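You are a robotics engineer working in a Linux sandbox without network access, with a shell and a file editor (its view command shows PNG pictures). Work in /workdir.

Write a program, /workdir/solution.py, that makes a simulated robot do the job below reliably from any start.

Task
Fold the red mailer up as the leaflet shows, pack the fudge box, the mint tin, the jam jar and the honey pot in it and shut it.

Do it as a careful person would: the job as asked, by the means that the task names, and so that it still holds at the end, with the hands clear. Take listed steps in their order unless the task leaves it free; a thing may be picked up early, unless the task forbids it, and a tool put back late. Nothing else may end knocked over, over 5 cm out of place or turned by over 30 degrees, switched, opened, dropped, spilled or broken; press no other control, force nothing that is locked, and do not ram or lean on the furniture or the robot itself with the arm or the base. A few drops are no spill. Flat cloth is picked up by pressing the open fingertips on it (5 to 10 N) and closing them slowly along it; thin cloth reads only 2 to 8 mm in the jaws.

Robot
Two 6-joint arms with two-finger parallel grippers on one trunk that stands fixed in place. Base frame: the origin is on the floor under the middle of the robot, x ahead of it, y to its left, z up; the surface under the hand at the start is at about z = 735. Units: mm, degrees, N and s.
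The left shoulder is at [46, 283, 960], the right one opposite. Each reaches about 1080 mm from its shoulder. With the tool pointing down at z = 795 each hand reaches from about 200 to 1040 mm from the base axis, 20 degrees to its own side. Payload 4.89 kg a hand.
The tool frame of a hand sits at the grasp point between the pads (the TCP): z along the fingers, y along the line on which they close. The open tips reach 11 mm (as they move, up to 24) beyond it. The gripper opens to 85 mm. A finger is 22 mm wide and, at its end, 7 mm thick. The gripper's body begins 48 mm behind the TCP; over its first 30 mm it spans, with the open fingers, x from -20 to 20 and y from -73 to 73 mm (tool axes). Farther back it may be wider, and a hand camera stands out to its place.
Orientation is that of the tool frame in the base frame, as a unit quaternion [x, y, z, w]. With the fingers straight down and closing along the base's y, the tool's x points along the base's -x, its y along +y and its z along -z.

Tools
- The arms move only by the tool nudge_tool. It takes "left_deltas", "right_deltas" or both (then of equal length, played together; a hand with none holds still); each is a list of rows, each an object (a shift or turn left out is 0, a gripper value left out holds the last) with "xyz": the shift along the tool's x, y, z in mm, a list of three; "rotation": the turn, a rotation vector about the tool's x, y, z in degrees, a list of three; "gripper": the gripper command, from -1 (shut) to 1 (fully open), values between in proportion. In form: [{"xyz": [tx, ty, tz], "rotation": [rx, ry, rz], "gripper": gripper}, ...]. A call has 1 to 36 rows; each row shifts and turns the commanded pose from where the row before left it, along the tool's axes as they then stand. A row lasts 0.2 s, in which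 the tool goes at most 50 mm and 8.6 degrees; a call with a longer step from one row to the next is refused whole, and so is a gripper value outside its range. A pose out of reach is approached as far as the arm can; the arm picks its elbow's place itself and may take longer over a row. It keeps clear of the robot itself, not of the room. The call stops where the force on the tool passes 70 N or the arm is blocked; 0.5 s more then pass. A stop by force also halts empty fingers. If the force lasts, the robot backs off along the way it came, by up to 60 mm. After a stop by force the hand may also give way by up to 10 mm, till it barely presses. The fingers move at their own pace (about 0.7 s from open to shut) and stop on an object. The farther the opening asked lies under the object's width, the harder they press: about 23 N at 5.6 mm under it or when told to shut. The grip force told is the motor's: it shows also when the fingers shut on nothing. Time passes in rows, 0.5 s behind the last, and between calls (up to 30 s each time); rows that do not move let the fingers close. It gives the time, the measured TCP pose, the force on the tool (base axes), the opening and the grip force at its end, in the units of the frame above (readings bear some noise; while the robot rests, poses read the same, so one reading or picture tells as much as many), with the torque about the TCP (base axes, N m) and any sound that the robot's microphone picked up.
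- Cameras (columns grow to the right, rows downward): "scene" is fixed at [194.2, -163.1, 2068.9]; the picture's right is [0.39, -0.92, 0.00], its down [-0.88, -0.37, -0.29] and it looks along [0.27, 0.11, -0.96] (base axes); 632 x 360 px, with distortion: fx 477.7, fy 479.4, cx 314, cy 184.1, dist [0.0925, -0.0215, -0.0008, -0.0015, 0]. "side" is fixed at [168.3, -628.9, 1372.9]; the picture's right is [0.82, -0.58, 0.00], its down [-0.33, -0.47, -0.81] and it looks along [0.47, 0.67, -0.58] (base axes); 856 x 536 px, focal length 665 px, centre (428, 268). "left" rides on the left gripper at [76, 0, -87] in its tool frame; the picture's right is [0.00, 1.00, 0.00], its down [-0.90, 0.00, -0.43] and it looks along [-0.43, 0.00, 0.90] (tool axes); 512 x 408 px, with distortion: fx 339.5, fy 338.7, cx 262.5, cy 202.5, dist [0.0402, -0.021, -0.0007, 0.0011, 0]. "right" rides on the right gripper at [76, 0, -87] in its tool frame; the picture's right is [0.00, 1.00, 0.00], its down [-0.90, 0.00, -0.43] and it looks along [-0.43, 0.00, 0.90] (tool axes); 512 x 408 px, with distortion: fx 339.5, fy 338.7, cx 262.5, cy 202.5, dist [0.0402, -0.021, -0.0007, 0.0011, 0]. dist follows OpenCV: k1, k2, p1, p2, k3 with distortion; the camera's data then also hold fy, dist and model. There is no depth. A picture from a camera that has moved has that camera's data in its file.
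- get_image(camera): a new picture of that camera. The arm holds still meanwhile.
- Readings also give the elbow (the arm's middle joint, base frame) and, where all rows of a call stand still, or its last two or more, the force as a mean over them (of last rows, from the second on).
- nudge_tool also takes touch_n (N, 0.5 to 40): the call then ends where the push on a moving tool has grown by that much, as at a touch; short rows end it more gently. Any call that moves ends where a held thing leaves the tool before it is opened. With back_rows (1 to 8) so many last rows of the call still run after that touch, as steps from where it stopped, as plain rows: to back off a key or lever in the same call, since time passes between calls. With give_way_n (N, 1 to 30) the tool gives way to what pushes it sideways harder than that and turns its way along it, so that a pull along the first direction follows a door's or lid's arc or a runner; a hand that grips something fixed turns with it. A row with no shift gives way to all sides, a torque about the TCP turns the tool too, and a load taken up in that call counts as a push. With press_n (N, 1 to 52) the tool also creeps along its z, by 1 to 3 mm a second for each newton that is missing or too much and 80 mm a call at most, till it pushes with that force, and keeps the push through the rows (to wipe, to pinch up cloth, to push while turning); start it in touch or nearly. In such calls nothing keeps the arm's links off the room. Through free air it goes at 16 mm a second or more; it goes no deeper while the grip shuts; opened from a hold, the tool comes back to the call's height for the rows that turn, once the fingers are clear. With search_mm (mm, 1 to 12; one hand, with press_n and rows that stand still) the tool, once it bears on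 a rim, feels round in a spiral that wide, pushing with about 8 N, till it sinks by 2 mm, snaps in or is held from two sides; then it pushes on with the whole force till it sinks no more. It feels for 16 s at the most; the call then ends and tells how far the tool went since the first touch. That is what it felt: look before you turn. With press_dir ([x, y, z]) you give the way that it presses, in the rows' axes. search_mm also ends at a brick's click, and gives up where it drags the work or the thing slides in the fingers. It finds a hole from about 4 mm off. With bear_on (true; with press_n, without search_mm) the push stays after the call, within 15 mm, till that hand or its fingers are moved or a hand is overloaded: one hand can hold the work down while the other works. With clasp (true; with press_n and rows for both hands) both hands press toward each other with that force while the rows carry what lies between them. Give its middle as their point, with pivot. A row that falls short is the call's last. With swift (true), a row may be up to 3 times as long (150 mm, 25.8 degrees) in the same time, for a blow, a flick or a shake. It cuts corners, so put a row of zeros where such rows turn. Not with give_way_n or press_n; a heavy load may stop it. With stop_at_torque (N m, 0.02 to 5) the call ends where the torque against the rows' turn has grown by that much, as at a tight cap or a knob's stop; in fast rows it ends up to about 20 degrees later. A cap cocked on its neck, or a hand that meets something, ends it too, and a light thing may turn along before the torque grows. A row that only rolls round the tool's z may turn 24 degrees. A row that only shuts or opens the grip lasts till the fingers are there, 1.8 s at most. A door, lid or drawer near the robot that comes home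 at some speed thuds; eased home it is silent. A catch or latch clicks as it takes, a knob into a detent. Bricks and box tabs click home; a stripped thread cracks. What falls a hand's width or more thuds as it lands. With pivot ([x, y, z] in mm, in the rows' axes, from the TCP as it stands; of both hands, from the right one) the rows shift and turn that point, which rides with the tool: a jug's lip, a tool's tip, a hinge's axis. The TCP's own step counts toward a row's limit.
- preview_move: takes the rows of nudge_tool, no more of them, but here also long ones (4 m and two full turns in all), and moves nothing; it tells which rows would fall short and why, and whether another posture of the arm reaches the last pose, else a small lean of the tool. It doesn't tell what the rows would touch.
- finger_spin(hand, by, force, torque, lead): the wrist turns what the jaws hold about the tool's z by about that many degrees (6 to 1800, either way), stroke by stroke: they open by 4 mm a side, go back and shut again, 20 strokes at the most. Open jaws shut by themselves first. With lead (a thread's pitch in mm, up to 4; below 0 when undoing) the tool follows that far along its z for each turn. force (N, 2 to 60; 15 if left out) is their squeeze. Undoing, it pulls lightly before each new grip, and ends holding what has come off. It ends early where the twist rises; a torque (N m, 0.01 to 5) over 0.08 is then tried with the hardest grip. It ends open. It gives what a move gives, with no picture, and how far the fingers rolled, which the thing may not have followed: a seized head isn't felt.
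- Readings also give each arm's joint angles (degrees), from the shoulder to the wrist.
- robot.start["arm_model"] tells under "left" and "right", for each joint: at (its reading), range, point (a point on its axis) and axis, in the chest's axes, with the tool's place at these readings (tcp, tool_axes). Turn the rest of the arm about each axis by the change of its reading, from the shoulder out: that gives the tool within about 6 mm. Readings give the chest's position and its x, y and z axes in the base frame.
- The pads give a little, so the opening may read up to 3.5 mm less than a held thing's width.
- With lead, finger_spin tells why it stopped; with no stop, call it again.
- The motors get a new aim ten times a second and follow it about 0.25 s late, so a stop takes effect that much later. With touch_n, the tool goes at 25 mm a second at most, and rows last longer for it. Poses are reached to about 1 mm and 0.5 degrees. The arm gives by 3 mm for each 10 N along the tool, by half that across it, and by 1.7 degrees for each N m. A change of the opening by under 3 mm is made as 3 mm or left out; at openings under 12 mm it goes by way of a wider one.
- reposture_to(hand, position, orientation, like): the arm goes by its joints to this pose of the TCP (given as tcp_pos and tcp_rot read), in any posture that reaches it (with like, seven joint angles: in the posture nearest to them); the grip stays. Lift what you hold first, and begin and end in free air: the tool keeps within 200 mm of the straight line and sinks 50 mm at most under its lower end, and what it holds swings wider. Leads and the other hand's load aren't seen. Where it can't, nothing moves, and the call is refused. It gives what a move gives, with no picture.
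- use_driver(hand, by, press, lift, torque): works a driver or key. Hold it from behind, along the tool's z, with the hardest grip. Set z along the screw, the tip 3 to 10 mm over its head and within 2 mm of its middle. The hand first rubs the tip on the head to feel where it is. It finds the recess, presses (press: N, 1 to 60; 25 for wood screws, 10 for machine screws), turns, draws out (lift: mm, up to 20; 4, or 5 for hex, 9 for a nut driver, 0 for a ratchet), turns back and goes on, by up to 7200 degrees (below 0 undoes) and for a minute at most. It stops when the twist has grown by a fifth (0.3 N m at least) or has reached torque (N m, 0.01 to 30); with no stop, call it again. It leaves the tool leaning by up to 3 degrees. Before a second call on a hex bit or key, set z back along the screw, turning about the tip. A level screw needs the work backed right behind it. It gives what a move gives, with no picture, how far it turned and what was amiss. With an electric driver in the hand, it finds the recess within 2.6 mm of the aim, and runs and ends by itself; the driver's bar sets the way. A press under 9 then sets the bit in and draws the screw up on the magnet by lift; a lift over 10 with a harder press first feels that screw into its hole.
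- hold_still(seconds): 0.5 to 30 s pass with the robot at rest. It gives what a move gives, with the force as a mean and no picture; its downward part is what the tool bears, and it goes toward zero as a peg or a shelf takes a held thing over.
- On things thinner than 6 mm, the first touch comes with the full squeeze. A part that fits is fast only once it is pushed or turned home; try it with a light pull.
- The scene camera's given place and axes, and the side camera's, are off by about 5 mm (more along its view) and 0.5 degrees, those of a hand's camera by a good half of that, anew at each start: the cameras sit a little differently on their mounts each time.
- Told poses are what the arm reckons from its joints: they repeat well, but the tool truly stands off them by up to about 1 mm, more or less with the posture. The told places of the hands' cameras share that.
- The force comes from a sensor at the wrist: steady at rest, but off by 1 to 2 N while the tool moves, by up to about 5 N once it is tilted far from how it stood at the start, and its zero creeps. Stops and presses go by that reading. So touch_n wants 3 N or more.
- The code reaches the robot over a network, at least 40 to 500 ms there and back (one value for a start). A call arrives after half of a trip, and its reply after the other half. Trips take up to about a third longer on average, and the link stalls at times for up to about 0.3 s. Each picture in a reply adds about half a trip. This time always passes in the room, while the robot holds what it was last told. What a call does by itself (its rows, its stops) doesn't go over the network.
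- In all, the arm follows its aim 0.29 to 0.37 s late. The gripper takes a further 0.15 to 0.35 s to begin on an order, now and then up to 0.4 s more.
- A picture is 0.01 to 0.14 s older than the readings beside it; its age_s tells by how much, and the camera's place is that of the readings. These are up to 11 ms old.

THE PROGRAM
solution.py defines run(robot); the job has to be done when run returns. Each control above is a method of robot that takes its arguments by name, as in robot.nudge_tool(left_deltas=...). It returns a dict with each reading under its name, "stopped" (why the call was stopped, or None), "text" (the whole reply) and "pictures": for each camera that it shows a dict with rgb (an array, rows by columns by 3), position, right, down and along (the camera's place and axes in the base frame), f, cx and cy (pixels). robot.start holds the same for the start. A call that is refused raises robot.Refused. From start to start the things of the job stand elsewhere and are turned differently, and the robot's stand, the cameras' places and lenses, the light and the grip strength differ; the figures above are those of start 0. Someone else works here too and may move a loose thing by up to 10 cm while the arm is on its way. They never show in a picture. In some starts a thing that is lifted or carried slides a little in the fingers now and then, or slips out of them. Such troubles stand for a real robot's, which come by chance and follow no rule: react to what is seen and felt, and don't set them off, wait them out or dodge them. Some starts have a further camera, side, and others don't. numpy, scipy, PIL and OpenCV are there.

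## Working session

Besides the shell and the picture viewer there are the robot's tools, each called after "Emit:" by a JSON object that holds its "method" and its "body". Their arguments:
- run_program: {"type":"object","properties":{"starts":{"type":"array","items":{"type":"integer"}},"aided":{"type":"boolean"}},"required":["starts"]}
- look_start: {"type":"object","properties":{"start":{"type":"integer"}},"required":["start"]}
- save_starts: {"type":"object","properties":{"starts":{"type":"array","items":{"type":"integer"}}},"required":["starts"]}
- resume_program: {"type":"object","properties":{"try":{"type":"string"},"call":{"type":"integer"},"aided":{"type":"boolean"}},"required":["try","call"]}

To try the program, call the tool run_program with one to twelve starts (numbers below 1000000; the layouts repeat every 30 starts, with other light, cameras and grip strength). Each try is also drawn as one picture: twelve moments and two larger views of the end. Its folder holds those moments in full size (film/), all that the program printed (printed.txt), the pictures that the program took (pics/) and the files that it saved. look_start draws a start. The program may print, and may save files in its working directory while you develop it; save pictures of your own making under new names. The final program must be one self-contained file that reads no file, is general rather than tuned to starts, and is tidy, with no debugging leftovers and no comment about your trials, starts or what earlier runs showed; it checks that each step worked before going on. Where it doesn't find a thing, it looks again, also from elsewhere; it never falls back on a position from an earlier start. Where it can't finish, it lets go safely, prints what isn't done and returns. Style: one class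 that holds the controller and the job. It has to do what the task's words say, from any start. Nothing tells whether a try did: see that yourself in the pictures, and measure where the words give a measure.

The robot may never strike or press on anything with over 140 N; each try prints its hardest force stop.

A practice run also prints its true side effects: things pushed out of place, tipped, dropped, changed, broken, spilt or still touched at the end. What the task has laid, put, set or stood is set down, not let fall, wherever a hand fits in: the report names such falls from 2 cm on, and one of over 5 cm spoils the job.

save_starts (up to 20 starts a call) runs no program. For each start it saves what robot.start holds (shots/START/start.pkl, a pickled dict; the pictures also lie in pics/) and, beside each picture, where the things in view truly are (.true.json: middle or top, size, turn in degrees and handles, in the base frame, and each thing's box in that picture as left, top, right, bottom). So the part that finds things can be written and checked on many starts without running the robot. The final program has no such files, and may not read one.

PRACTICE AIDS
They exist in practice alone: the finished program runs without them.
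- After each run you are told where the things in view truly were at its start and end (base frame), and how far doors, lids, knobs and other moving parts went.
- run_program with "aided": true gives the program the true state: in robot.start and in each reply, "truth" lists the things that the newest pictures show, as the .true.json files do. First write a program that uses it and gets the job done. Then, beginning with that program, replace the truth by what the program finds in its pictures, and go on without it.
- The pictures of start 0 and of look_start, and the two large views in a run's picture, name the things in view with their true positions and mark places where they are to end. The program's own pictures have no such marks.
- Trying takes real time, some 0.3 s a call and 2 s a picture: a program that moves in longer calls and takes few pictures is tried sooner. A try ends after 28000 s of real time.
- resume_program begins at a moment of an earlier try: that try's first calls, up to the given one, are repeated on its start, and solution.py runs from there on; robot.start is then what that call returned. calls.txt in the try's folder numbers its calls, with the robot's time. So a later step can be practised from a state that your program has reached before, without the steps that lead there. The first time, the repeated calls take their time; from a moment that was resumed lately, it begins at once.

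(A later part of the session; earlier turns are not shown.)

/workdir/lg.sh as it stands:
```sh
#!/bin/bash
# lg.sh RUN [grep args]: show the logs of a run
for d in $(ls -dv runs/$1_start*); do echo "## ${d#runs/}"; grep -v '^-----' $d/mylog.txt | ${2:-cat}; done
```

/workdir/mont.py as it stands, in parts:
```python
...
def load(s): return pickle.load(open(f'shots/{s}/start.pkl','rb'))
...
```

Emit:
{"method": "run_program", "body": {"starts": [0,1,3,5,7,18], "aided": true}}

```text
start 0: the program ran to its end; ended at 779 s after 332 calls; force stops 0; side effects: none; picture: runs/060_start0/film.png
truly, at the start (base frame, mm): red mailer middle [537.0, -25.0, 736.0], turned -55.0 degrees; fudge box middle [611.0, -328.0, 746.0], turned -150.0 degrees; red mailer inside top [540.0, -23.0, 738.0], turned -55.0 degrees; mint tin middle [505.0, -269.0, 747.0], turned -69.0 degrees; jam jar middle [706.0, 338.0, 753.0], turned -12.0 degrees; honey pot middle [602.0, 253.0, 753.0], turned -37.0 degrees; red mailer left lid wing middle [624.0, 172.0, 736.0], turned to 0.0 degrees (shut 90.0, open 0.0); red mailer left back ear middle [540.0, 127.0, 736.0], turned to 0.0 degrees (shut 90.0, open 0.0); red mailer lid middle [687.0, 82.0, 736.0], turned to -0.0 degrees (shut 90.0, open 0.0); red mailer tuck flap middle [758.0, 132.0, 736.0], turned to -0.0 degrees (shut 90.0, open 0.0); red mailer back wall middle [613.0, 29.0, 736.0], turned to -0.0 degrees (shut 90.0, open 0.0); red mailer left wall top middle [441.0, 109.0, 736.0], turned to 0.0 degrees (shut 90.0, open 0.0); red mailer left inner wall middle [421.0, 137.0, 736.0], turned to 0.0 degrees (shut 90.0, open 0.0); red mailer left outer wall middle [461.0, 80.0, 736.0], turned to 0.0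 degrees (shut 90.0, open 0.0); red mailer right inner wall middle [652.0, -188.0, 736.0], turned to 0.0 degrees (shut 90.0, open 0.0); red mailer right wall top middle [632.0, -160.0, 736.0], turned to 0.0 degrees (shut 90.0, open 0.0)
truly, at the end (base frame, mm): red mailer middle [499.0, 4.0, 736.0], turned -93.0 degrees; fudge box middle [472.0, -9.0, 749.0], turned -93.0 degrees; red mailer inside top [503.0, 4.0, 738.0], turned -93.0 degrees; mint tin middle [531.0, 29.0, 750.0], turned -72.0 degrees; jam jar middle [527.0, -33.0, 756.0], turned -15.0 degrees; honey pot middle [477.0, 51.0, 756.0], turned -40.0 degrees; red mailer left wall top middle [503.0, 100.0, 800.0], turned to 85.6 degrees (shut 90.0, open 0.0); red mailer right wall top middle [494.0, -91.0, 800.0], turned to 85.7 degrees (shut 90.0, open 0.0); red mailer left lid wing middle [503.0, 90.0, 774.0], turned to 94.2 degrees (shut 90.0, open 0.0); red mailer left outer wall middle [503.0, 103.0, 768.0], turned to 89.6 degrees (shut 90.0, open 0.0); red mailer left inner wall middle [503.0, 96.0, 769.0], turned to 93.7 degrees (shut 90.0, open 0.0); red mailer left back ear middle [537.0, 98.0, 766.0], turned to 89.6 degrees (shut 90.0, open 0.0); red mailer right lid wing middle [495.0, -81.0, 774.0], turned to 94.4 degrees (shut 90.0, open 0.0); red mailer right outer wall middle [494.0, -94.0, 768.0], turned to 89.6 degrees (shut 90.0, open 0.0); red mailer right back ear middle [527.0, -92.0, 766.0], turned to 89.8 degrees (shut 90.0, open 0.0); red mailer left front ear middle [469.0, 101.0, 767.0], turned to 89.6 degrees (shut 90.0, open 0.0)
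truly, parts that move: red mailer left lid wing turns from 90 (shut) to 0 (open) degrees: 0 at the start, -1.6 to 163.4 on the way, 94.2 at the end; red mailer left back ear turns from 90 (shut) to 0 (open) degrees: 0 at the start, -37.9 to 163.8 on the way, 89.6 at the end; red mailer lid turns from 90 (shut) to 0 (open) degrees: -0 at the start, -18.5 to 91.4 on the way, 91.4 at the end; red mailer tuck flap turns from 90 (shut) to 0 (open) degrees: -0 at the start, -22.7 to 111.7 on the way, 88.2 at the end; red mailer back wall turns from 90 (shut) to 0 (open) degrees: -0 at the start, -0.1 to 150.9 on the way, 90.8 at the end; red mailer left wall top turns from 90 (shut) to 0 (open) degrees: 0 at the start, -0.6 to 88.1 on the way, 85.6 at the end; red mailer left inner wall turns from 90 (shut) to 0 (open) degrees: 0 at the start, 0 to 137.8 on the way, 93.7 at the end; red mailer left outer wall turns from 90 (shut) to 0 (open) degrees: 0 at the start, -2.5 to 90.6 on the way, 89.6 at the end

start 1: the program ran to its end; ended at 762 s after 327 calls; force stops 0; side effects: none; picture: runs/060_start1/film.png
truly, at the start (base frame, mm): red mailer middle [500.0, -107.0, 736.0], turned -62.0 degrees; fudge box middle [462.0, -394.0, 746.0], turned -15.0 degrees; red mailer inside top [503.0, -105.0, 738.0], turned -62.0 degrees; mint tin middle [647.0, -473.0, 747.0], turned -53.0 degrees; jam jar middle [480.0, 255.0, 753.0], turned -155.0 degrees; honey pot middle [672.0, 173.0, 753.0], turned 7.0 degrees; red mailer left lid wing middle [610.0, 79.0, 736.0], turned to 0.0 degrees (shut 90.0, open 0.0); red mailer left back ear middle [522.0, 45.0, 736.0], turned to 0.0 degrees (shut 90.0, open 0.0); red mailer right front ear middle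 [478.0, -258.0, 736.0], turned to -0.0 degrees (shut 90.0, open 0.0); red mailer lid middle [662.0, -19.0, 736.0], turned to -0.0 degrees (shut 90.0, open 0.0); red mailer right outer wall middle [562.0, -221.0, 736.0], turned to 0.0 degrees (shut 90.0, open 0.0); red mailer right wall top middle [578.0, -252.0, 736.0], turned to 0.0 degrees (shut 90.0, open 0.0); red mailer back wall middle [582.0, -62.0, 736.0], turned to -0.0 degrees (shut 90.0, open 0.0); red mailer right inner wall middle [595.0, -282.0, 736.0], turned to 0.0 degrees (shut 90.0, open 0.0); red mailer tuck flap middle [739.0, 23.0, 736.0], turned to -0.0 degrees (shut 90.0, open 0.0); red mailer left outer wall middle [438.0, 8.0, 736.0], turned to 0.0 degrees (shut 90.0, open 0.0)
truly, at the end (base frame, mm): red mailer middle [518.0, 0.0, 736.0], turned -90.0 degrees; fudge box middle [491.0, -15.0, 749.0], turned -90.0 degrees; red mailer inside top [522.0, 0.0, 738.0], turned -90.0 degrees; mint tin middle [545.0, 27.0, 750.0], turned -52.0 degrees; jam jar middle [547.0, -35.0, 756.0], turned -155.0 degrees; honey pot middle [495.0, 46.0, 756.0], turned 7.0 degrees; red mailer right wall top middle [519.0, -95.0, 800.0], turned to 87.1 degrees (shut 90.0, open 0.0); red mailer left wall top middle [518.0, 95.0, 800.0], turned to 85.5 degrees (shut 90.0, open 0.0); red mailer right lid wing middle [519.0, -86.0, 774.0], turned to 92.7 degrees (shut 90.0, open 0.0); red mailer left lid wing middle [518.0, 86.0, 774.0], turned to 92.1 degrees (shut 90.0, open 0.0); red mailer right outer wall middle [519.0, -98.0, 768.0], turned to 89.6 degrees (shut 90.0, open 0.0); red mailer left outer wall middle [518.0, 99.0, 768.0], turned to 89.6 degrees (shut 90.0, open 0.0); red mailer right back ear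 middle [552.0, -95.0, 766.0], turned to 89.6 degrees (shut 90.0, open 0.0); red mailer right inner wall middle [519.0, -91.0, 769.0], turned to 92.3 degrees (shut 90.0, open 0.0); red mailer left back ear middle [551.0, 96.0, 766.0], turned to 89.6 degrees (shut 90.0, open 0.0); red mailer left inner wall middle [518.0, 92.0, 769.0], turned to 93.8 degrees (shut 90.0, open 0.0)
truly, parts that move: red mailer left lid wing turns from 90 (shut) to 0 (open) degrees: 0 at the start, -1.6 to 158.7 on the way, 92.1 at the end; red mailer left back ear turns from 90 (shut) to 0 (open) degrees: 0 at the start, -51 to 164.9 on the way, 89.6 at the end; red mailer right front ear turns from 90 (shut) to 0 (open) degrees: -0 at the start, -39.1 to 170.7 on the way, 89.5 at the end; red mailer lid turns from 90 (shut) to 0 (open) degrees: -0 at the start, -18.7 to 91.2 on the way, 91.1 at the end; red mailer right outer wall turns from 90 (shut) to 0 (open) degrees: 0 at the start, 0 to 90.5 on the way, 89.6 at the end; red mailer right wall top turns from 90 (shut) to 0 (open) degrees: 0 at the start, 0 to 88.9 on the way, 87.1 at the end; red mailer back wall turns from 90 (shut) to 0 (open) degrees: -0 at the start, -0.1 to 154.6 on the way, 91 at the end; red mailer right inner wall turns from 90 (shut) to 0 (open) degrees: 0 at the start, 0 to 136.7 on the way, 92.3 at the end

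start 3: the program ran to its end; ended at 344 s after 161 calls; force stops 0; side effects: gift box is still touched; gift box left inner is still touched; picture: runs/060_start3/film.png
truly, at the start (base frame, mm): red mailer middle [675.0, -59.0, 736.0], turned 0.0 degrees; fudge box middle [763.0, -297.0, 746.0], turned -153.0 degrees; red mailer inside top [675.0, -55.0, 738.0], turned 0.0 degrees; mint tin middle [708.0, -396.0, 747.0], turned 174.0 degrees; jam jar middle [535.0, 239.0, 753.0], turned 93.0 degrees; honey pot middle [701.0, 291.0, 753.0], turned -116.0 degrees; red mailer left lid wing middle [565.0, 127.0, 736.0], turned to 0.0 degrees (shut 90.0, open 0.0); red mailer tuck flap middle [675.0, 213.0, 736.0], turned to -0.0 degrees (shut 90.0, open 0.0); red mailer lid middle [675.0, 126.0, 736.0], turned to -0.0 degrees (shut 90.0, open 0.0); red mailer left back ear middle [553.0, 33.0, 736.0], turned to 0.0 degrees (shut 90.0, open 0.0); red mailer back wall middle [675.0, 34.0, 736.0], turned to -0.0 degrees (shut 90.0, open 0.0); red mailer left front ear middle [553.0, -150.0, 736.0], turned to -0.0 degrees (shut 90.0, open 0.0); red mailer front wall middle [675.0, -151.0, 736.0], turned to 0.0 degrees (shut 90.0, open 0.0); red mailer left wall top middle [510.0, -59.0, 736.0], turned to 0.0 degrees (shut 90.0, open 0.0); red mailer left outer wall middle [545.0, -59.0, 736.0], turned to 0.0 degrees (shut 90.0, open 0.0); red mailer left inner wall middle [476.0, -58.0, 736.0], turned to 0.0 degrees (shut 90.0, open 0.0)
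truly, at the end (base frame, mm): red mailer middle [547.0, -23.0, 736.0], turned -89.0 degrees; fudge box middle [808.0, -349.0, 746.0], turned -90.0 degrees; red mailer inside top [551.0, -23.0, 738.0], turned -89.0 degrees; mint tin middle [708.0, -396.0, 747.0], turned 174.0 degrees; jam jar middle [535.0, 385.0, 753.0], turned 93.0 degrees; honey pot middle [701.0, 291.0, 753.0], turned -116.0 degrees; red mailer left inner wall middle [542.0, 176.0, 736.0], turned to 0.3 degrees (shut 90.0, open 0.0); red mailer right front ear middle [513.0, -115.0, 768.0], turned to 97.9 degrees (shut 90.0, open 0.0); red mailer left wall top middle [543.0, 141.0, 737.0], turned to -0.3 degrees (shut 90.0, open 0.0); red mailer right back ear middle [585.0, -115.0, 768.0], turned to 95.3 degrees (shut 90.0, open 0.0); red mailer front wall middle [484.0, -25.0, 768.0], turned to 87.5 degrees (shut 90.0, open 0.0); red mailer back wall middle [610.0, -22.0, 768.0], turned to 86.2 degrees (shut 90.0, open 0.0); red mailer left outer wall middle [544.0, 107.0, 737.0], turned to 0.0 degrees (shut 90.0, open 0.0); red mailer right outer wall middle [550.0, -153.0, 737.0], turned to 0.1 degrees (shut 90.0, open 0.0); red mailer lid middle [615.0, -22.0, 859.0], turned to 0.8 degrees (shut 90.0, open 0.0); red mailer right wall top middle [550.0, -188.0, 737.0], turned to -0.0 degrees (shut 90.0, open 0.0)
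truly, parts that move: red mailer left lid wing turns from 90 (shut) to 0 (open) degrees: 0 at the start, 0 to 0.7 on the way, 0.6 at the end; red mailer tuck flap turns from 90 (shut) to 0 (open) degrees: -0 at the start, -23 to 89 on the way, 4.1 at the end; red mailer lid turns from 90 (shut) to 0 (open) degrees: -0 at the start, -0 to 6.6 on the way, 0.8 at the end; red mailer left back ear turns from 90 (shut) to 0 (open) degrees: 0 at the start, -55.4 to 166.1 on the way, 97 at the end; red mailer back wall turns from 90 (shut) to 0 (open) degrees: -0 at the start, -0.1 to 156 on the way, 86.2 at the end; red mailer left front ear turns from 90 (shut) to 0 (open) degrees: -0 at the start, -29.7 to 168.3 on the way, 92.1 at the end; red mailer front wall turns from 90 (shut) to 0 (open) degrees: 0 at the start, 0 to 149 on the way, 87.5 at the end; red mailer left wall top turns from 90 (shut) to 0 (open) degrees: 0 at the start, -0.6 to 0.6 on the way, -0.3 at the end

start 5: the program ran to its end; ended at 125 s after 74 calls; force stops 0; side effects: none; picture: runs/060_start5/film.png
truly, at the start (base frame, mm): red mailer middle [635.0, -77.0, 736.0], turned -58.0 degrees; fudge box middle [617.0, -511.0, 746.0], turned 27.0 degrees; red mailer inside top [638.0, -75.0, 738.0], turned -58.0 degrees; mint tin middle [837.0, -344.0, 747.0], turned 54.0 degrees; jam jar middle [627.0, 256.0, 753.0], turned 16.0 degrees; honey pot middle [610.0, 177.0, 753.0], turned -109.0 degrees; red mailer right front ear middle [622.0, -230.0, 736.0], turned to -0.0 degrees (shut 90.0, open 0.0); red mailer right inner wall middle [741.0, -246.0, 736.0], turned to 0.0 degrees (shut 90.0, open 0.0); red mailer right wall top middle [722.0, -217.0, 736.0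], turned to 0.0 degrees (shut 90.0, open 0.0); red mailer right outer wall middle [704.0, -188.0, 736.0], turned to 0.0 degrees (shut 90.0, open 0.0); red mailer front wall middle [556.0, -127.0, 736.0], turned to 0.0 degrees (shut 90.0, open 0.0); red mailer left inner wall middle [529.0, 91.0, 736.0], turned to 0.0 degrees (shut 90.0, open 0.0); red mailer left wall top middle [548.0, 62.0, 736.0], turned to 0.0 degrees (shut 90.0, open 0.0); red mailer left back ear middle [648.0, 75.0, 736.0], turned to 0.0 degrees (shut 90.0, open 0.0); red mailer left outer wall middle [566.0, 33.0, 736.0], turned to 0.0 degrees (shut 90.0, open 0.0); red mailer left lid wing middle [734.0, 115.0, 736.0], turned to 0.0 degrees (shut 90.0, open 0.0)
truly, at the end (base frame, mm): red mailer middle [625.0, -53.0, 737.0], turned -87.0 degrees; fudge box middle [617.0, -511.0, 746.0], turned 27.0 degrees; red mailer inside top [629.0, -52.0, 738.0], turned -87.0 degrees; mint tin middle [837.0, -344.0, 747.0], turned 54.0 degrees; jam jar middle [628.0, 355.0, 753.0], turned -44.0 degrees; honey pot middle [749.0, 264.0, 753.0], turned -110.0 degrees; red mailer right inner wall middle [637.0, -251.0, 737.0], turned to -0.0 degrees (shut 90.0, open 0.0); red mailer right wall top middle [635.0, -217.0, 737.0], turned to 0.0 degrees (shut 90.0, open 0.0); red mailer right outer wall middle [633.0, -182.0, 737.0], turned to 0.0 degrees (shut 90.0, open 0.0); red mailer right front ear middle [541.0, -180.0, 737.0], turned to -0.0 degrees (shut 90.0, open 0.0); red mailer tuck flap middle [897.0, -37.0, 737.0], turned to 0.0 degrees (shut 90.0, open 0.0); red mailer left lid wing middle [804.0, 68.0, 737.0], turned to 0.0 degrees (shut 90.0, open 0.0); red mailer lid middle [809.0,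 -42.0, 737.0], turned to 0.0 degrees (shut 90.0, open 0.0); red mailer right back ear middle [724.0, -170.0, 737.0], turned to 0.0 degrees (shut 90.0, open 0.0); leaflet middle [1067.0, -77.0, 868.0], turned -81.0 degrees; red mailer left back ear middle [710.0, 75.0, 737.0], turned to 0.0 degrees (shut 90.0, open 0.0)
truly, parts that move: red mailer right front ear turns from 90 (shut) to 0 (open) degrees: -0 at the start, -0 to -0 on the way, -0 at the end; red mailer right inner wall turns from 90 (shut) to 0 (open) degrees: 0 at the start, 0 to 0 on the way, -0 at the end; red mailer right wall top turns from 90 (shut) to 0 (open) degrees: 0 at the start, 0 to 0 on the way, 0 at the end; red mailer right outer wall turns from 90 (shut) to 0 (open) degrees: 0 at the start, 0 to 0 on the way, 0 at the end; red mailer front wall turns from 90 (shut) to 0 (open) degrees: 0 at the start, 0 to 0 on the way, -0 at the end; red mailer left inner wall turns from 90 (shut) to 0 (open) degrees: 0 at the start, 0 to 0 on the way, 0 at the end; red mailer left wall top turns from 90 (shut) to 0 (open) degrees: 0 at the start, 0 to 0 on the way, -0 at the end; red mailer left back ear turns from 90 (shut) to 0 (open) degrees: 0 at the start, 0 to 0 on the way, 0 at the end

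start 7: the program ran to its end; ended at 927 s after 356 calls; force stops 0; side effects: none; picture: runs/060_start7/film.png
truly, at the start (base frame, mm): red mailer middle [498.0, -9.0, 736.0], turned 30.0 degrees; fudge box middle [586.0, -204.0, 746.0], turned -63.0 degrees; red mailer inside top [496.0, -6.0, 738.0], turned 30.0 degrees; mint tin middle [455.0, -291.0, 747.0], turned 105.0 degrees; jam jar middle [627.0, 448.0, 753.0], turned -176.0 degrees; honey pot middle [603.0, 355.0, 753.0], turned 7.0 degrees; red mailer front wall middle [545.0, -89.0, 736.0], turned to 0.0 degrees (shut 90.0, open 0.0); red mailer left front ear middle [438.0, -150.0, 736.0], turned to -0.0 degrees (shut 90.0, open 0.0); red mailer left outer wall middle [386.0, -74.0, 736.0], turned to 0.0 degrees (shut 90.0, open 0.0); red mailer right lid wing middle [502.0, 207.0, 736.0], turned to 0.0 degrees (shut 90.0, open 0.0); red mailer right front ear middle [650.0, -28.0, 736.0], turned to -0.0 degrees (shut 90.0, open 0.0); red mailer left wall top middle [355.0, -91.0, 736.0], turned to 0.0 degrees (shut 90.0, open 0.0); red mailer left inner wall middle [326.0, -108.0, 736.0], turned to 0.0 degrees (shut 90.0, open 0.0); red mailer right back ear middle [559.0, 131.0, 736.0], turned to 0.0 degrees (shut 90.0, open 0.0); red mailer right outer wall middle [611.0, 56.0, 736.0], turned to 0.0 degrees (shut 90.0, open 0.0); red mailer tuck flap middle [363.0, 227.0, 736.0], turned to -0.0 degrees (shut 90.0, open 0.0)
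truly, at the end (base frame, mm): red mailer middle [515.0, 0.0, 736.0], turned -91.0 degrees; fudge box middle [489.0, -14.0, 749.0], turned -91.0 degrees; red mailer inside top [519.0, 0.0, 738.0], turned -91.0 degrees; mint tin middle [544.0, 26.0, 750.0], turned 103.0 degrees; jam jar middle [543.0, -36.0, 756.0], turned -177.0 degrees; honey pot middle [491.0, 46.0, 756.0], turned -24.0 degrees; red mailer left wall top middle [517.0, 95.0, 800.0], turned to 84.6 degrees (shut 90.0, open 0.0); red mailer right wall top middle [513.0, -95.0, 800.0], turned to 85.4 degrees (shut 90.0, open 0.0); red mailer left lid wing middle [517.0, 86.0, 774.0], turned to 92.0 degrees (shut 90.0, open 0.0); red mailer right lid wing middle [513.0, -86.0, 774.0], turned to 92.8 degrees (shut 90.0, open 0.0); red mailer left outer wall middle [517.0, 98.0, 768.0], turned to 89.6 degrees (shut 90.0, open 0.0); red mailer right outer wall middle [512.0, -99.0, 768.0], turned to 89.6 degrees (shut 90.0, open 0.0); red mailer left inner wall middle [517.0, 91.0, 769.0], turned to 94.7 degrees (shut 90.0, open 0.0); red mailer right back ear middle [546.0, -96.0, 766.0], turned to 89.6 degrees (shut 90.0, open 0.0); red mailer left back ear middle [551.0, 94.0, 766.0], turned to 89.6 degrees (shut 90.0, open 0.0); red mailer right inner wall middle [513.0, -91.0, 769.0], turned to 93.9 degrees (shut 90.0, open 0.0)
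truly, parts that move: red mailer front wall turns from 90 (shut) to 0 (open) degrees: 0 at the start, 0 to 151.5 on the way, 89.4 at the end; red mailer left front ear turns from 90 (shut) to 0 (open) degrees: -0 at the start, -39.5 to 168.6 on the way, 89.5 at the end; red mailer left outer wall turns from 90 (shut) to 0 (open) degrees: 0 at the start, -2.2 to 90.5 on the way, 89.6 at the end; red mailer right lid wing turns from 90 (shut) to 0 (open) degrees: 0 at the start, 0 to 159.3 on the way, 92.8 at the end; red mailer right front ear turns from 90 (shut) to 0 (open) degrees: -0 at the start, -39.5 to 169.6 on the way, 89.6 at the end; red mailer left wall top turns from 90 (shut) to 0 (open) degrees: 0 at the start, -0.6 to 87.2 on the way, 84.6 at the end; red mailer left inner wall turns from 90 (shut) to 0 (open) degrees: 0 at the start, 0 to 139.5 on the way, 94.7 at the end; red mailer right back ear turns from 90 (shut) to 0 (open) degrees: 0 at the start, -45.7 to 165.2 on the way, 89.6 at the end

start 18: the program ran to its end; ended at 109 s after 61 calls; force stops 0; side effects: gift jam is still touched; picture: runs/060_start18/film.png
truly, at the start (base frame, mm): red mailer middle [607.0, -13.0, 736.0], turned 99.0 degrees; fudge box middle [530.0, -286.0, 746.0], turned 57.0 degrees; red mailer inside top [604.0, -14.0, 738.0], turned 99.0 degrees; mint tin middle [521.0, -416.0, 747.0], turned 3.0 degrees; jam jar middle [420.0, 199.0, 753.0], turned 166.0 degrees; honey pot middle [573.0, 313.0, 753.0], turned -99.0 degrees; red mailer right inner wall middle [577.0, 184.0, 736.0], turned to 0.0 degrees (shut 90.0, open 0.0); red mailer right wall top middle [582.0, 150.0, 736.0], turned to 0.0 degrees (shut 90.0, open 0.0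); red mailer right outer wall middle [588.0, 115.0, 736.0], turned to 0.0 degrees (shut 90.0, open 0.0); red mailer right front ear middle [679.0, 122.0, 736.0], turned to -0.0 degrees (shut 90.0, open 0.0); red mailer right back ear middle [498.0, 94.0, 736.0], turned to 0.0 degrees (shut 90.0, open 0.0); red mailer front wall middle [699.0, 1.0, 736.0], turned to 0.0 degrees (shut 90.0, open 0.0); red mailer right lid wing middle [407.0, 68.0, 736.0], turned to 0.0 degrees (shut 90.0, open 0.0); red mailer back wall middle [515.0, -27.0, 736.0], turned to -0.0 degrees (shut 90.0, open 0.0); red mailer left back ear middle [536.0, -148.0, 736.0], turned to 0.0 degrees (shut 90.0, open 0.0); red mailer left lid wing middle [441.0, -151.0, 736.0], turned to 0.0 degrees (shut 90.0, open 0.0)
truly, at the end (base frame, mm): red mailer middle [607.0, -13.0, 736.0], turned 99.0 degrees; fudge box middle [688.0, -337.0, 746.0], turned 90.0 degrees; red mailer inside top [604.0, -14.0, 738.0], turned 99.0 degrees; mint tin middle [521.0, -416.0, 747.0], turned 3.0 degrees; jam jar middle [424.0, 400.0, 782.0], turned 166.0 degrees; honey pot middle [572.0, 400.0, 753.0], turned -99.0 degrees; red mailer right inner wall middle [577.0, 184.0, 736.0], turned to 0.0 degrees (shut 90.0, open 0.0); red mailer right wall top middle [582.0, 150.0, 736.0], turned to 0.0 degrees (shut 90.0, open 0.0); red mailer right back ear middle [498.0, 94.0, 736.0], turned to 0.0 degrees (shut 90.0, open 0.0); red mailer right outer wall middle [588.0, 115.0, 736.0], turned to 0.0 degrees (shut 90.0, open 0.0); red mailer right lid wing middle [407.0, 68.0, 736.0], turned to 0.0 degrees (shut 90.0, open 0.0); red mailer right front ear middle [679.0, 122.0, 736.0], turned to -0.0 degrees (shut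 90.0, open 0.0); red mailer back wall middle [515.0, -27.0, 736.0], turned to -0.0 degrees (shut 90.0, open 0.0); red mailer lid middle [425.0, -41.0, 736.0], turned to -0.0 degrees (shut 90.0, open 0.0)
truly, parts that move: red mailer right inner wall turns from 90 (shut) to 0 (open) degrees: 0 at the start, 0 to 0 on the way, 0 at the end; red mailer right wall top turns from 90 (shut) to 0 (open) degrees: 0 at the start, 0 to 0 on the way, 0 at the end; red mailer right outer wall turns from 90 (shut) to 0 (open) degrees: 0 at the start, 0 to 0 on the way, 0 at the end; red mailer right front ear turns from 90 (shut) to 0 (open) degrees: -0 at the start, -0 to -0 on the way, -0 at the end; red mailer right back ear turns from 90 (shut) to 0 (open) degrees: 0 at the start, 0 to 0 on the way, 0 at the end; red mailer front wall turns from 90 (shut) to 0 (open) degrees: 0 at the start, 0 to 0 on the way, 0 at the end; red mailer right lid wing turns from 90 (shut) to 0 (open) degrees: 0 at the start, 0 to 0 on the way, 0 at the end; red mailer back wall turns from 90 (shut) to 0 (open) degrees: -0 at the start, -0 to -0 on the way, -0 at the end
```

```bash
cd /workdir; ./lg.sh 060 | cut -c1-260
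```

```text
## 060_start0
   t60 c32 picked fudge box [ 611.8 -327.6   29.9] w 70.0
   t62 carried True [ 679. -350.] w 70.0
   stop: set_down shift_treat stopped in row 4 (right hand): the force on the tool changed by as much as was asked; the commanded pose now l
   t84 c45 picked honey pot [602.8 253.5 180. ] w 38.8
   t86 carried True [604. 400.] w 38.8
   stop: set_down shift_treat stopped in row 4 (left hand): the force on the tool changed by as much as was asked; the commanded pose now li
   t105 c58 picked mint tin [ 505.  -269.4  110.6] w 48.3
   t107 carried True [ 499. -410.] w 48.3
   stop: set_down shift_treat stopped in row 4 (right hand): the force on the tool changed by as much as was asked; the commanded pose now l
== t118 c66 blank box[536.7 -25.2 -54.7] err[-0.3 -0.2  0.3] tilt0 [221 249]/[222 249] 
== t133 c75 blank box[488.   -1.6 -89.6] err[-0.   0.4  0.4] tilt0 [236 235]/[237 237] 
== t221 c105 inspect:achieve['back wall'] box[487.1  -0.4 -90.3] err[ 0.1  0.6 -0.3] tilt0 [201 187]/[219 204] BW=89 TUCK=7/4 rBE=0/-16 lBE=0/-16
== t278 c128 inspect:achieve['front wall'] box[496.3   0.9 -88.6] err[ 0.3 -0.1 -0.6] tilt0 [137 139]/[209 215] FW=88 BW=88 TUCK=25/4 rFE=0/-15 rBE=0/-16 lFE=0/-15 lBE=0/-16
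== t326 c145 inspect:achieve['right ears'] box[496.7   0.7 -88.6] err[-0.3  0.7  0.4] tilt0 [174 153]/[230 221] FW=80 BW=83 TUCK=26/4 rFE=94/96 rBE=90/96 lFE=0/-15 lBE=0/-16
== t384 c164 inspect:achieve['left ears'] box[499.5   0.  -89.7] err[0.5 0.  0.3] tilt0 [184 182]/[231 230] FW=88 BW=84 TUCK=24/4 rFE=93/96 rBE=89/96 lFE=92/96 lBE=89/95
== t470 c199 inspect:achieve['left wall'] box[495.2  -0.4 -91.9] err[0.2 0.6 0.1] tilt0 [254 127]/[331 172] FW=88 BW=91 TUCK=6/4 rFE=93 rBE=90/96 lFE=92/90 lBE=85/90 lO=89/90 lT=91/87 lI=90/92
== t548 c233 inspect:achieve['right wall'] box[497.   -2.8 -92.7] err[-0.   0.2 -0.7] tilt0 [174 178]/[217 191] FW=89 BW=90 TUCK=3/4 rFE=93 rBE=89/90 rO=89/90 rT=98/87 rI=89 lFE=92 lBE=85 lO=89/90 lT=94/86 lI=92/93
   t564 c241 picked fudge box [ 678.9 -350.4   90. ] w 70.0
   t569 carried True [470.3 -17.6] w 70.0
   stop: set_down pack stopped in row 5 (right hand): the force on the tool changed by as much as was asked; the commanded pose now l
   t588 c254 picked mint tin [ 498.6 -410.1  111. ] w 48.3
   t592 carried True [527.2  21.8] w 48.3
   t613 c267 picked jam jar [707.6 338.1  90. ] w 38.4
   t618 carried True [525.3 -39.2] w 38.4
   t637 c280 picked honey pot [603.7 399.5  90. ] w 38.8
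   t641 carried True [475.1  43.2] w 38.8
   stop: set_down pack stopped in row 5 (left hand): the force on the tool changed by as much as was asked; the commanded pose now li
== t652 c288 inspect:work['honey pot'] box[497.2  -2.7 -92.7] err[ 0.2  0.3 -0.7] tilt0 [195 179]/[217 185] FW=88 BW=90 TUCK=3/4 rFE=93 rBE=90/90 rO=88/90 rT=98/87 rI=88 lFE=92 lBE=85 lO=88/90 lT=95/86 lI=91/93
== t685 c300 inspect:achieve['right wing'] box[496.8  -3.9 -92.7] err[-0.2  0.1  0.3] tilt0 [220 198]/[235 203] FW=89 BW=88 TUCK=4/4 rW=93/95 rFE=93 rBE=89/90 rO=89/90 rT=99/87 rI=88/92 lFE=93 lBE=84 lO=89/90 lT=96/86 lI=90
== t717 c311 inspect:achieve['left wing'] box[497.6  -2.5 -92.7] err[0.6 0.5 0.3] tilt0 [232 210]/[240 220] FW=89 BW=89 TUCK=3/4 rW=93/94 rFE=93 rBE=85/90 rO=89 rT=99/87 rI=87 lW=93/94 lFE=93 lBE=84/90 lO=89/90 lT=96/86 lI=90/93
   stop: crease_tuck shut_lid stopped in row 8 (right hand): the held thing left the tool; the commanded pose is now the measured one
== t778 c332 inspect:achieve['lid'] box[499.1   4.6 -92.9] err[0.1 0.6 0.1] tilt0 [252 216]/[255 220] FW=89 BW=89 LID=116 TUCK=90 rW=89/94 rFE=93 rBE=85/90 rO=88/90 rT=100/86 rI=86 lW=95/94 lFE=93/90 lBE=84/90 lO=88/90 lT=97/86 lI=90/94
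!!! not achieved lid
real 939 robot 778
## 060_start1
   t58 c32 picked jam jar [480.  254.7  90. ] w 38.5
   t61 carried True [479. 400.] w 38.5
   stop: set_down shift_treat stopped in row 4 (left hand): the force on the tool changed by as much as was asked; the commanded pose now li
   t81 c45 picked honey pot [672.2 173.5  90. ] w 38.7
   t83 carried True [689. 280.] w 38.7
   stop: set_down shift_treat stopped in row 4 (left hand): the force on the tool changed by as much as was asked; the commanded pose now li
== t94 c53 blank box[ 499.8 -106.6  -61.5] err[-0.2  0.4  0.5] tilt0 [217 249]/[218 250] 
== t114 c62 blank box[439.   -0.8 -89.6] err[-0.   0.2  0.4] tilt0 [238 238]/[238 238] 
== t194 c91 inspect:achieve['back wall'] box[437.9  -0.3 -89.7] err[-0.1 -0.3  0.3] tilt0 [200 198]/[222 221] BW=87 LID=91/2 TUCK=35/4 rBE=0/-23 lBE=0/-23
!!! not achieved back wall
== t248 c114 inspect:achieve['front wall'] box[446.4   0.5 -88.2] err[-0.6  0.5 -0.2] tilt0 [ 92 113]/[220 216] FW=89 BW=79 LID=107/1 TUCK=40/4 rFE=0/-17 rBE=0/-23 lFE=0/-17 lBE=0/-23
== t262 c121 inspect:push_back[] box[513.    2.8 -87.8] err[ 0.  -0.2  0.2] tilt0 [123 122]/[233 233] FW=89 BW=70 LID=112/1 TUCK=48/4 rFE=0/-17 rBE=0/-23 lFE=0/-17 lBE=0/-23
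== t310 c138 inspect:achieve['right ears'] box[513.7   2.6 -87.9] err[-0.3 -0.4  0.1] tilt0 [171 148]/[248 224] FW=81 BW=65 LID=107/1 TUCK=46/4 rFE=93/93 rBE=90/96 lFE=0/-17 lBE=0/-23
== t367 c157 inspect:achieve['left ears'] box[515.1   2.3 -88.4] err[0.1 0.3 0.6] tilt0 [172 161]/[234 229] FW=89 BW=64 LID=112/1 TUCK=51/4 rFE=93/93 rBE=90/96 lFE=95/94 lBE=90/96
== t454 c194 inspect:achieve['left wall'] box[515.1   0.4 -89. ] err[0.1 0.4 0. ] tilt0 [178 154]/[230 216] FW=89 BW=88 LID=105/1 TUCK=49/4 rFE=94/93 rBE=90/95 lFE=95 lBE=90/90 lO=89/90 lT=90/87 lI=90/92
== t528 c226 inspect:achieve['right wall'] box[517.3   0.1 -89.5] err[0.3 0.1 0.5] tilt0 [117 134]/[190 204] FW=89 BW=83 LID=109/0 TUCK=46/4 rFE=94 rBE=90/90 rO=89/90 rT=91/88 rI=90/92 lFE=95 lBE=90 lO=89/90 lT=90/86 lI=90
   t544 c234 picked fudge box [ 465.1 -394.9  165.1] w 70.0
   t549 carried True [491.5 -16.1] w 70.0
   t569 c247 picked mint tin [ 648.1 -473.5  127.6] w 48.4
   t574 carried True [546.1  26.3] w 48.4
   stop: set_down pack stopped in row 5 (right hand): the force on the tool changed by as much as was asked; the commanded pose now l
   t595 c260 picked jam jar [479.5 400.3  90. ] w 38.5
   t600 carried True [547.6 -34.7] w 38.5
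   t620 c273 picked honey pot [688.8 280.   90. ] w 38.7
   t624 carried True [493.   44.9] w 38.7
   stop: set_down pack stopped in row 5 (left hand): the force on the tool changed by as much as was asked; the commanded pose now li
== t635 c281 inspect:work['honey pot'] box[518.2  -0.5 -89.7] err[ 1.2 -0.5  0.3] tilt0 [155 147]/[210 208] FW=88 BW=86 LID=108/0 TUCK=44/4 rFE=93 rBE=90/90 rO=89/90 rT=91/88 rI=90/92 lFE=95 lBE=90 lO=87/90 lT=90/86 lI=90
== t667 c293 inspect:achieve['right wing'] box[517.   -0.8 -89.5] err[0.  0.2 0.5] tilt0 [133 128]/[224 206] FW=89 BW=77 LID=111/-1 TUCK=45/4 rW=92/93 rFE=93 rBE=90/90 rO=89/90 rT=95/88 rI=92/92 lFE=95 lBE=90 lO=89/90 lT=90/86 lI=90
== t700 c305 inspect:achieve['left wing'] box[517.4  -1.  -89.5] err[ 0.4 -0.   0.5] tilt0 [162 144]/[237 205] FW=89 BW=71 LID=113/-1 TUCK=46/4 rW=92/93 rFE=93 rBE=90/90 rO=89/90 rT=95/87 rI=91 lW=92/92 lFE=95 lBE=90/90 lO=88/90 lT=91/86 lI=90
== t761 c327 inspect:achieve['lid'] box[518.2   0.3 -89.6] err[0.2 0.3 0.4] tilt0 [217 214]/[224 221] FW=89 BW=89 LID=121 TUCK=90 rW=90/93 rFE=93 rBE=90/90 rO=89/90 rT=95/87 rI=91/92 lW=90/92 lFE=96 lBE=89/90 lO=89/90 lT=93/86 lI=93/94
!!! not achieved lid
real 964 robot 761
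## 060_start3
   t52 c32 picked jam jar [536.4 240.4 135. ] w 38.8
   t54 carried True [536. 385.] w 38.8
   stop: set_down shift_treat stopped in row 4 (left hand): the force on the tool changed by as much as was asked; the commanded pose now li
   t73 c45 picked fudge box [ 761.1 -296.6   26.6] w 70.1
   t76 carried True [ 806. -350.] w 70.1
   stop: set_down shift_treat stopped in row 4 (right hand): the force on the tool changed by as much as was asked; the commanded pose now l
== t87 c53 blank box[673.9 -57.5  -0.5] err[-1.1  1.5 -0.5] tilt0 [249 225]/[249 225] 
== t104 c62 blank box[532.7 -24.  -90.1] err[-0.3  1.  -0.1] tilt0 [234 237]/[237 237] 
== t180 c92 inspect:achieve['back wall'] box[531.8 -22.9 -90.4] err[-1.2  1.1 -0.4] tilt0 [200 196]/[219 218] BW=88 LID=91/2 TUCK=35/4 rBE=0/-25 lBE=0/-25
!!! not achieved back wall
== t229 c115 inspect:achieve['front wall'] box[543.  -21.7 -88.2] err[ 0.   1.3 -0.2] tilt0 [101 102]/[222 279] FW=87 BW=93 LID=100/1 TUCK=37/4 rFE=0/-12 rBE=0/-25 lFE=0/-12 lBE=0/-25
== t275 c132 inspect:achieve['right ears'] box[543.4 -21.9 -88.3] err[-0.6  1.1 -0.3] tilt0 [152 134]/[257 233] FW=78 BW=96 LID=97/1 TUCK=45/4 rFE=93/98 rBE=90/95 lFE=0/-12 lBE=0/-25
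== t327 c151 inspect:achieve['left ears'] box[545.7 -22.4 -89.1] err[-0.3  0.6 -0.1] tilt0 [160 154]/[245 232] FW=87 BW=86 LID=105/1 TUCK=50/4 rFE=93/98 rBE=89/95 lFE=92/92 lBE=89/97
Traceback (most recent call last):
<run_path>.Trouble: the fingers found no edge to push on

== failed [547.0, -23.0, 736.0] -89.0 tilt 0 BW=86 FW=88 rBE=95 rFE=98
real 461 robot 344
## 060_start5
   t55 c32 picked jam jar [626.8 256.7  90. ] w 38.4
   t58 carried True [627. 355.] w 38.4
   stop: set_down shift_treat stopped in row 4 (left hand): the force on the tool changed by as much as was asked; the commanded pose now li
   t78 c45 picked honey pot [608.7 177.1 180. ] w 38.8
   t80 carried True [747. 265.] w 38.8
   stop: set_down shift_treat stopped in row 4 (left hand): the force on the tool changed by as much as was asked; the commanded pose now li
== t91 c53 blank box[634.5 -76.9 -57.9] err[-0.5  0.1  0.1] tilt0 [218 249]/[219 250] 
== t104 c62 blank box[637.9 -52.8 -87.6] err[-1.1  0.2  0.4] tilt0 [238 246]/[238 246] 
== t119 c71 blank box[624.6 -52.  -86.6] err[-0.4  1.   0.4] tilt0 [237 244]/[237 244] 
Traceback (most recent call last):
<run_path>.Trouble: the right hand fell short of its aim

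== failed [625.0, -53.0, 737.0] -87.0 tilt 0 
real 133 robot 124
## 060_start7
   t69 c32 picked honey pot [603.7 354.9 135. ] w 38.8
   t72 carried True [522. 400.] w 38.8
   stop: set_down shift_treat stopped in row 4 (left hand): the force on the tool changed by as much as was asked; the commanded pose now li
   t96 c45 picked mint tin [ 454.9 -290.9  104.5] w 48.3
!! joints right [-24.6  17.9   0.  156.1 192.3  81.7 -23.4]
   t98 carried True [ 447. -410.] w 48.3
!! joints right [-24.7  22.7   0.  156.1 197.2  81.6 -23.4]
   stop: set_down shift_treat stopped in row 4 (right hand): the force on the tool changed by as much as was asked; the commanded pose now l
!! joints right [-24.7  22.7   0.  156.1 197.2  81.6 -23.4]
!! joints right [-24.8  -0.5   0.  153.8 171.7  81.6 -23.5]
   t122 c58 picked fudge box [ 585.  -204.1  116.6] w 69.9
   t125 carried True [ 672. -320.] w 69.9
   stop: set_down shift_treat stopped in row 4 (right hand): the force on the tool changed by as much as was asked; the commanded pose now l
== t138 c66 blank box[497.9  -8.7  29.9] err[-0.1  0.3 -0.1] tilt0 [238 240]/[238 240] 
== t161 c75 blank box[486.6 -62.3 -13.8] err[-0.4  0.7  0.2] tilt0 [252 227]/[252 227] 
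== t180 c84 blank box[437.3  -7.9 -82.6] err[-0.7  0.1 -0.6] tilt0 [237 241]/[237 243] 
== t200 c93 blank box[391.5  -0.4 -89.9] err[-0.5  0.6  0.1] tilt0 [237 239]/[237 241] 
== t294 c123 inspect:achieve['back wall'] box[390.7  -0.1 -90.3] err[-0.3 -0.1 -0.3] tilt0 [191 168]/[217 218] BW=85 LID=98/2 TUCK=24/4 rBE=0/-20 lBE=0/-20
!!! not achieved back wall
== t355 c146 inspect:achieve['front wall'] box[399.5   0.9 -88.8] err[-0.5  0.9  0.2] tilt0 [97 95]/[219 231] FW=89 BW=91 LID=104/1 TUCK=25/4 rFE=0/-17 rBE=0/-20 lFE=0/-17 lBE=0/-20
== t372 c153 inspect:push_back[] box[511.1   2.8 -88.9] err[0.1 0.8 0.1] tilt0 [144 150]/[257 295] FW=89 BW=91 LID=112/1 TUCK=29/4 rFE=0/-17 rBE=0/-20 lFE=0/-17 lBE=0/-20
== t424 c170 inspect:achieve['right ears'] box[511.7   2.7 -88.9] err[-0.3  0.7  0.1] tilt0 [150 152]/[246 254] FW=81 BW=89 LID=109/1 TUCK=29/4 rFE=95/96 rBE=89/97 lFE=0/-17 lBE=0/-20
== t485 c189 inspect:achieve['left ears'] box[513.3   2.3 -89.6] err[-0.7  0.3  0.4] tilt0 [163 160]/[243 246] FW=89 BW=85 LID=115/0 TUCK=32/4 rFE=95/96 rBE=89/97 lFE=91/96 lBE=89/96
== t581 c224 inspect:achieve['left wall'] box[512.4   0.1 -90.7] err[ 0.4  0.1 -0.7] tilt0 [200 169]/[269 235] FW=89 BW=91 LID=112/1 TUCK=31/4 rFE=94/96 rBE=90/96 lFE=91 lBE=84/90 lO=89/90 lT=91/86 lI=90/93
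== t664 c256 inspect:achieve['right wall'] box[514.    0.2 -91.9] err[-0.   0.2  0.1] tilt0 [159  92]/[196 206] FW=89 BW=88 LID=119/-0 TUCK=21/4 rFE=94 rBE=89/90 rO=89/90 rT=90/86 rI=90 lFE=91 lBE=83 lO=89/90 lT=91/85 lI=90/94
   t683 c264 picked fudge box [ 672.2 -320.6   90. ] w 69.9
   t688 carried True [487.5 -14.9] w 69.9
   stop: set_down pack stopped in row 5 (right hand): the force on the tool changed by as much as was asked; the commanded pose now l
!! joints right [-24.4   6.7   0.  154.9 180.1  81.8 -23.4]
!! joints right [-24.4  11.6   0.  155.5 185.5  81.8 -23.4]
!! joints right [-24.5  22.8   0.  156.  197.2  81.8 -23.4]
!! joints right [-24.5  22.7   0.  156.  197.2  81.8 -23.4]
!! joints right [-24.5  17.9   0.  155.9 192.2  81.8 -23.4]
   t711 c277 picked mint tin [ 447.5 -409.   104.9] w 48.3
   t716 carried True [543.9  25.2] w 48.3
   t740 c290 picked jam jar [627.8 448.3  90. ] w 38.8
   t745 carried True [542.8 -35.8] w 38.8
   t769 c303 picked honey pot [522.2 399.9  90. ] w 38.8
   t773 carried True [491.5  46. ] w 38.8
   stop: set_down pack stopped in row 5 (left hand): the force on the tool changed by as much as was asked; the commanded pose now li
== t786 c311 inspect:work['honey pot'] box[514.3   0.2 -92.1] err[ 0.3  0.2 -0.1] tilt0 [168 106]/[203 213] FW=89 BW=88 LID=121/-0 TUCK=13/4 rFE=94 rBE=89/90 rO=88/90 rT=90/86 rI=90 lFE=92 lBE=80 lO=89/90 lT=92/85 lI=90/94
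== t822 c323 inspect:achieve['right wing'] box[513.   -0.5 -91.4] err[-0.   1.5 -0.4] tilt0 [138 129]/[204 206] FW=89 BW=75 LID=127/-1 TUCK=12/4 rW=88/93 rFE=94 rBE=89/90 rO=88/90 rT=91/86 rI=90 lFE=92 lBE=80/90 lO=89/90 lT=92/85 lI=90
== t856 c334 inspect:achieve['left wing'] box[513.6  -0.5 -91.5] err[ 0.6  0.5 -0.5] tilt0 [143 143]/[206 226] FW=89 BW=74 LID=127/-1 TUCK=13/4 rW=88/93 rFE=94 rBE=90/90 rO=89/90 rT=91/86 rI=90 lW=93/92 lFE=92 lBE=79/90 lO=89/90 lT=95/85 lI=91
== t925 c356 inspect:achieve['lid'] box[514.7   0.3 -91.4] err[-0.3  0.3 -0.4] tilt0 [232 213]/[233 217] FW=89 BW=89 LID=117 TUCK=90 rW=88/93 rFE=94 rBE=85/90 rO=89/90 rT=94/85 rI=92/94 lW=92/92 lFE=92 lBE=83/90 lO=89/90 lT=96/85 lI=91/95
!!! not achieved lid
real 1183 robot 925
## 060_start18
   t60 c32 picked honey pot [572.  312.5 180. ] w 38.5
   t62 carried True [571. 400.] w 38.5
   stop: set_down shift_treat stopped in row 4 (left hand): the force on the tool changed by as much as was asked; the commanded pose now li
   t83 c45 picked fudge box [ 531.5 -287.6   56.6] w 70.0
   t85 carried True [ 691. -335.] w 70.0
   stop: set_down shift_treat stopped in row 4 (right hand): the force on the tool changed by as much as was asked; the commanded pose now l
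   t106 c58 picked jam jar [418.3 198.8 180. ] w 38.8
Traceback (most recent call last):
<run_path>.Trouble: the left hand fell short of its aim

== failed [607.0, -13.0, 736.0] 99.0 tilt 0 
real 113 robot 108
```

```bash
cd /workdir; cat > dev/shots.py <<'E'
"""shots.py run filter cols : montage of recorded looks whose caller list contains filter"""
import pickle,sys,cv2,numpy as np
S=pickle.load(open(f'runs/{sys.argv[1]}/shots.pkl','rb')); S=[s for s in S if sys.argv[2] in s['who']]
if len(sys.argv)>4: S=[S[int(i)] for i in sys.argv[4:]]
c=int(sys.argv[3]); ims=[]
for s in S:
    im=cv2.resize(s['pic']['rgb'][:,:,::-1].copy(),(384,306),interpolation=cv2.INTER_AREA); cv2.putText(im,f"t{s['t']:.0f} {s['camera']}",(5,18),0,0.55,(255,0,0),2); ims.append(im)
while len(ims)%c: ims.append(np.zeros_like(ims[0]))
cv2.imwrite('v0.png',np.vstack([np.hstack(ims[i:i+c]) for i in range(0,len(ims),c)]))
E
python3 dev/shots.py 060_start1 inspect 4 0 1 4 7 10 13 14 15 18 19 20 21; grep -n -A12 'hold_base\|hold ' runs/060_start3/moves.txt | tail -22 | cut -c1-200; grep slide_blank runs/060_start5/moves.txt | cut -c1-220; tail -22 runs/060_start18/moves.txt | head -4 | cut -c1-300;  tail -22 runs/060_start5/moves.txt | grep look | tail -1
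```

```text
117-c143 fold_ear t311.8 L tip[109.7 -22.8 99.9] e[1.1 -0.8 -0.2] F[-1.1 0.8 0.7] w0.0 
118-c144 straighten_front_wall t315.4 L tip[56.7 -92.8 45.4] e[1.8 -0.1 0.3] F[-0.1 0.1 1.5] w0.0 
119-c145 straighten_front_wall t318.7 L tip[56.2 -92.6 95. ] e[1.3 0.1 -0.1] F[-0.  0.8 0.3] w0.0 
120-c146 fold_ears t321.0 L tip[211.6 -9.5 150.1] e[1.6 0.6 0.1] F[-1.3 0.7 0.4] w40.0 
121-c148 let_go t324.7 R tip[209.9 -9.9 149.9] e[0.  0.1 -0.1] F[1.2 0.5 -0.1] w40.0 
122-c149 look t326.8 R tip[188.  28.8 358. ] e[-0.1 -0.6 0.3] F[0.5 -0.1 -0.8] w85.2 L tip[189.4 41.9 357.1] e[1.3 1.3 -0.4] F[-0.6 -0.3 0.9] w84.9 
123-== t327 c151 inspect:achieve['left ears'] box[545.7 -22.4 -89.1] err[-0.3  0.6 -0.1] tilt0 [160 154]/[245 232] FW=87 BW=86 LID=105/1 TUCK=50/4 rFE=93/98 rBE=89/95 lFE=92/92 lBE=89/97
--
125:c153 hold t332.1 R tip[28. -5.3 11.9] e[0.1 -0.3 0.6] F[2.3 0.7 -1.2] w24.5 
126:c154 hold t334.6 R tip[28. -4.8 7.5] e[0. 0. 0.] F[2.6 -6.7 32.3] w26.0 
127-c155 raise_edge t337.5 L tip[245.6 -0.  3. ] e[1.6 0. -0. ] F[0.3 1.2 1.3] w0.0 
128-c156 raise_edge t339.2 L tip[245.4 -0.8  1.1] e[-0. 0. 0.] F[0.2 0.6 1. ] w0.0 
129-c157 raise_edge t340.0 L tip[241.9 -0.5  1.3] e[0.4 0.3 -0.3] F[-0.3 0.1 0.1] w0.0 
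130-c158 raise_edge t341.9 L tip[228.7  0.4  2.6] e[-0. 0. 0.] F[1.1 -0.1 3. ] w0.0 
131-c159 raise_edge t343.8 L tip[220.  0.1  2.7] e[-0. 0. 0.] F[2. 0.8 3.9] w0.0 
132-Traceback (most recent call last):
133-  line 1227, in run
134-  line 1235, in experiment
135-  line 1116, in work
136-  line 1106, in fold
137-  line 1092, in achieve
138-  line 931, in fold_side
c57 slide_blank t96.0 R tip[145.6 -115.5  12. ] e[-0.1 -0.7 -0.1] F[-0.1 0.3 0.6] w58.4 L tip[223.  50.2 12.7] e[0.2 0. 0.6] F[-0.3 -0.2 -0.8] w58.4 
c58 slide_blank t99.8 R tip[40.7 -158.8  -0.3] e[-0. -0.7 0.2] F[1.9 -1.2 0.5] w58.4 L tip[181.7 163.4 -0.5] e[1.1 -0.5 0.7] F[1.7 1.2 0.5] w58.4 
c59 slide_blank t101.3 R tip[42.3 -163.9 100.1] e[0.3 -0.2 0. ] F[0.2 0.3 -0.8] w58.4 L tip[182.9 169.1 100.3] e[1.1 -0.2 0.2] F[-0.1 -0.1 -0.8] w58.4 
c66 slide_blank t111.0 R tip[146.3 -115.  11.9] e[0.5 -0.2 -0.1] F[-0.2 0.6 0. ] w58.0 L tip[222.9 49.3 12.6] e[0.1 -0.8 0.5] F[-0.1 -0.  0.5] w58.4 
c67 slide_blank t113.0 R tip[139.7 -129.  -0.3] e[0.3 -0.5 0.2] F[-0.1 0.7 0. ] w58.4 L tip[217.8 29.3 -0.6] e[0.3 -0.9 0.5] F[-0.6 1.2 0.4] w58.4 
c68 slide_blank t114.5 R tip[143.9 -132.8  99.9] e[0.6 -0.2 -0.2] F[-0.5 0.4 -0.9] w58.4 L tip[221.9 33.6 100.4] e[0.4 -0.5 0.3] F[-0.1 -0.5 -1. ] w58.4 
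  line 659, in slide_blank
c51 look t95.9 L tip[-243.6 187.6 176.5] e[0.4 -1.  0.9] F[0.1 -0.2 0.3] w84.7 
c53 look t98.3 L tip[-237.9 152.9  81.2] e[0.4 -0.6 0.7] F[-0.4 0.3 0.5] w84.7 
c55 pick t100.0 L tip[-237.8 152.8  65.2] e[0.6 -0.6 0.7] F[-0.2 0.4 1. ] w84.7 
c56 pick t102.3 L tip[-238.  152.9  31. ] e[0.3 -0.5 0.5] F[-0.2 -0.2 0.6] w84.7 
  line 1199, in look
```

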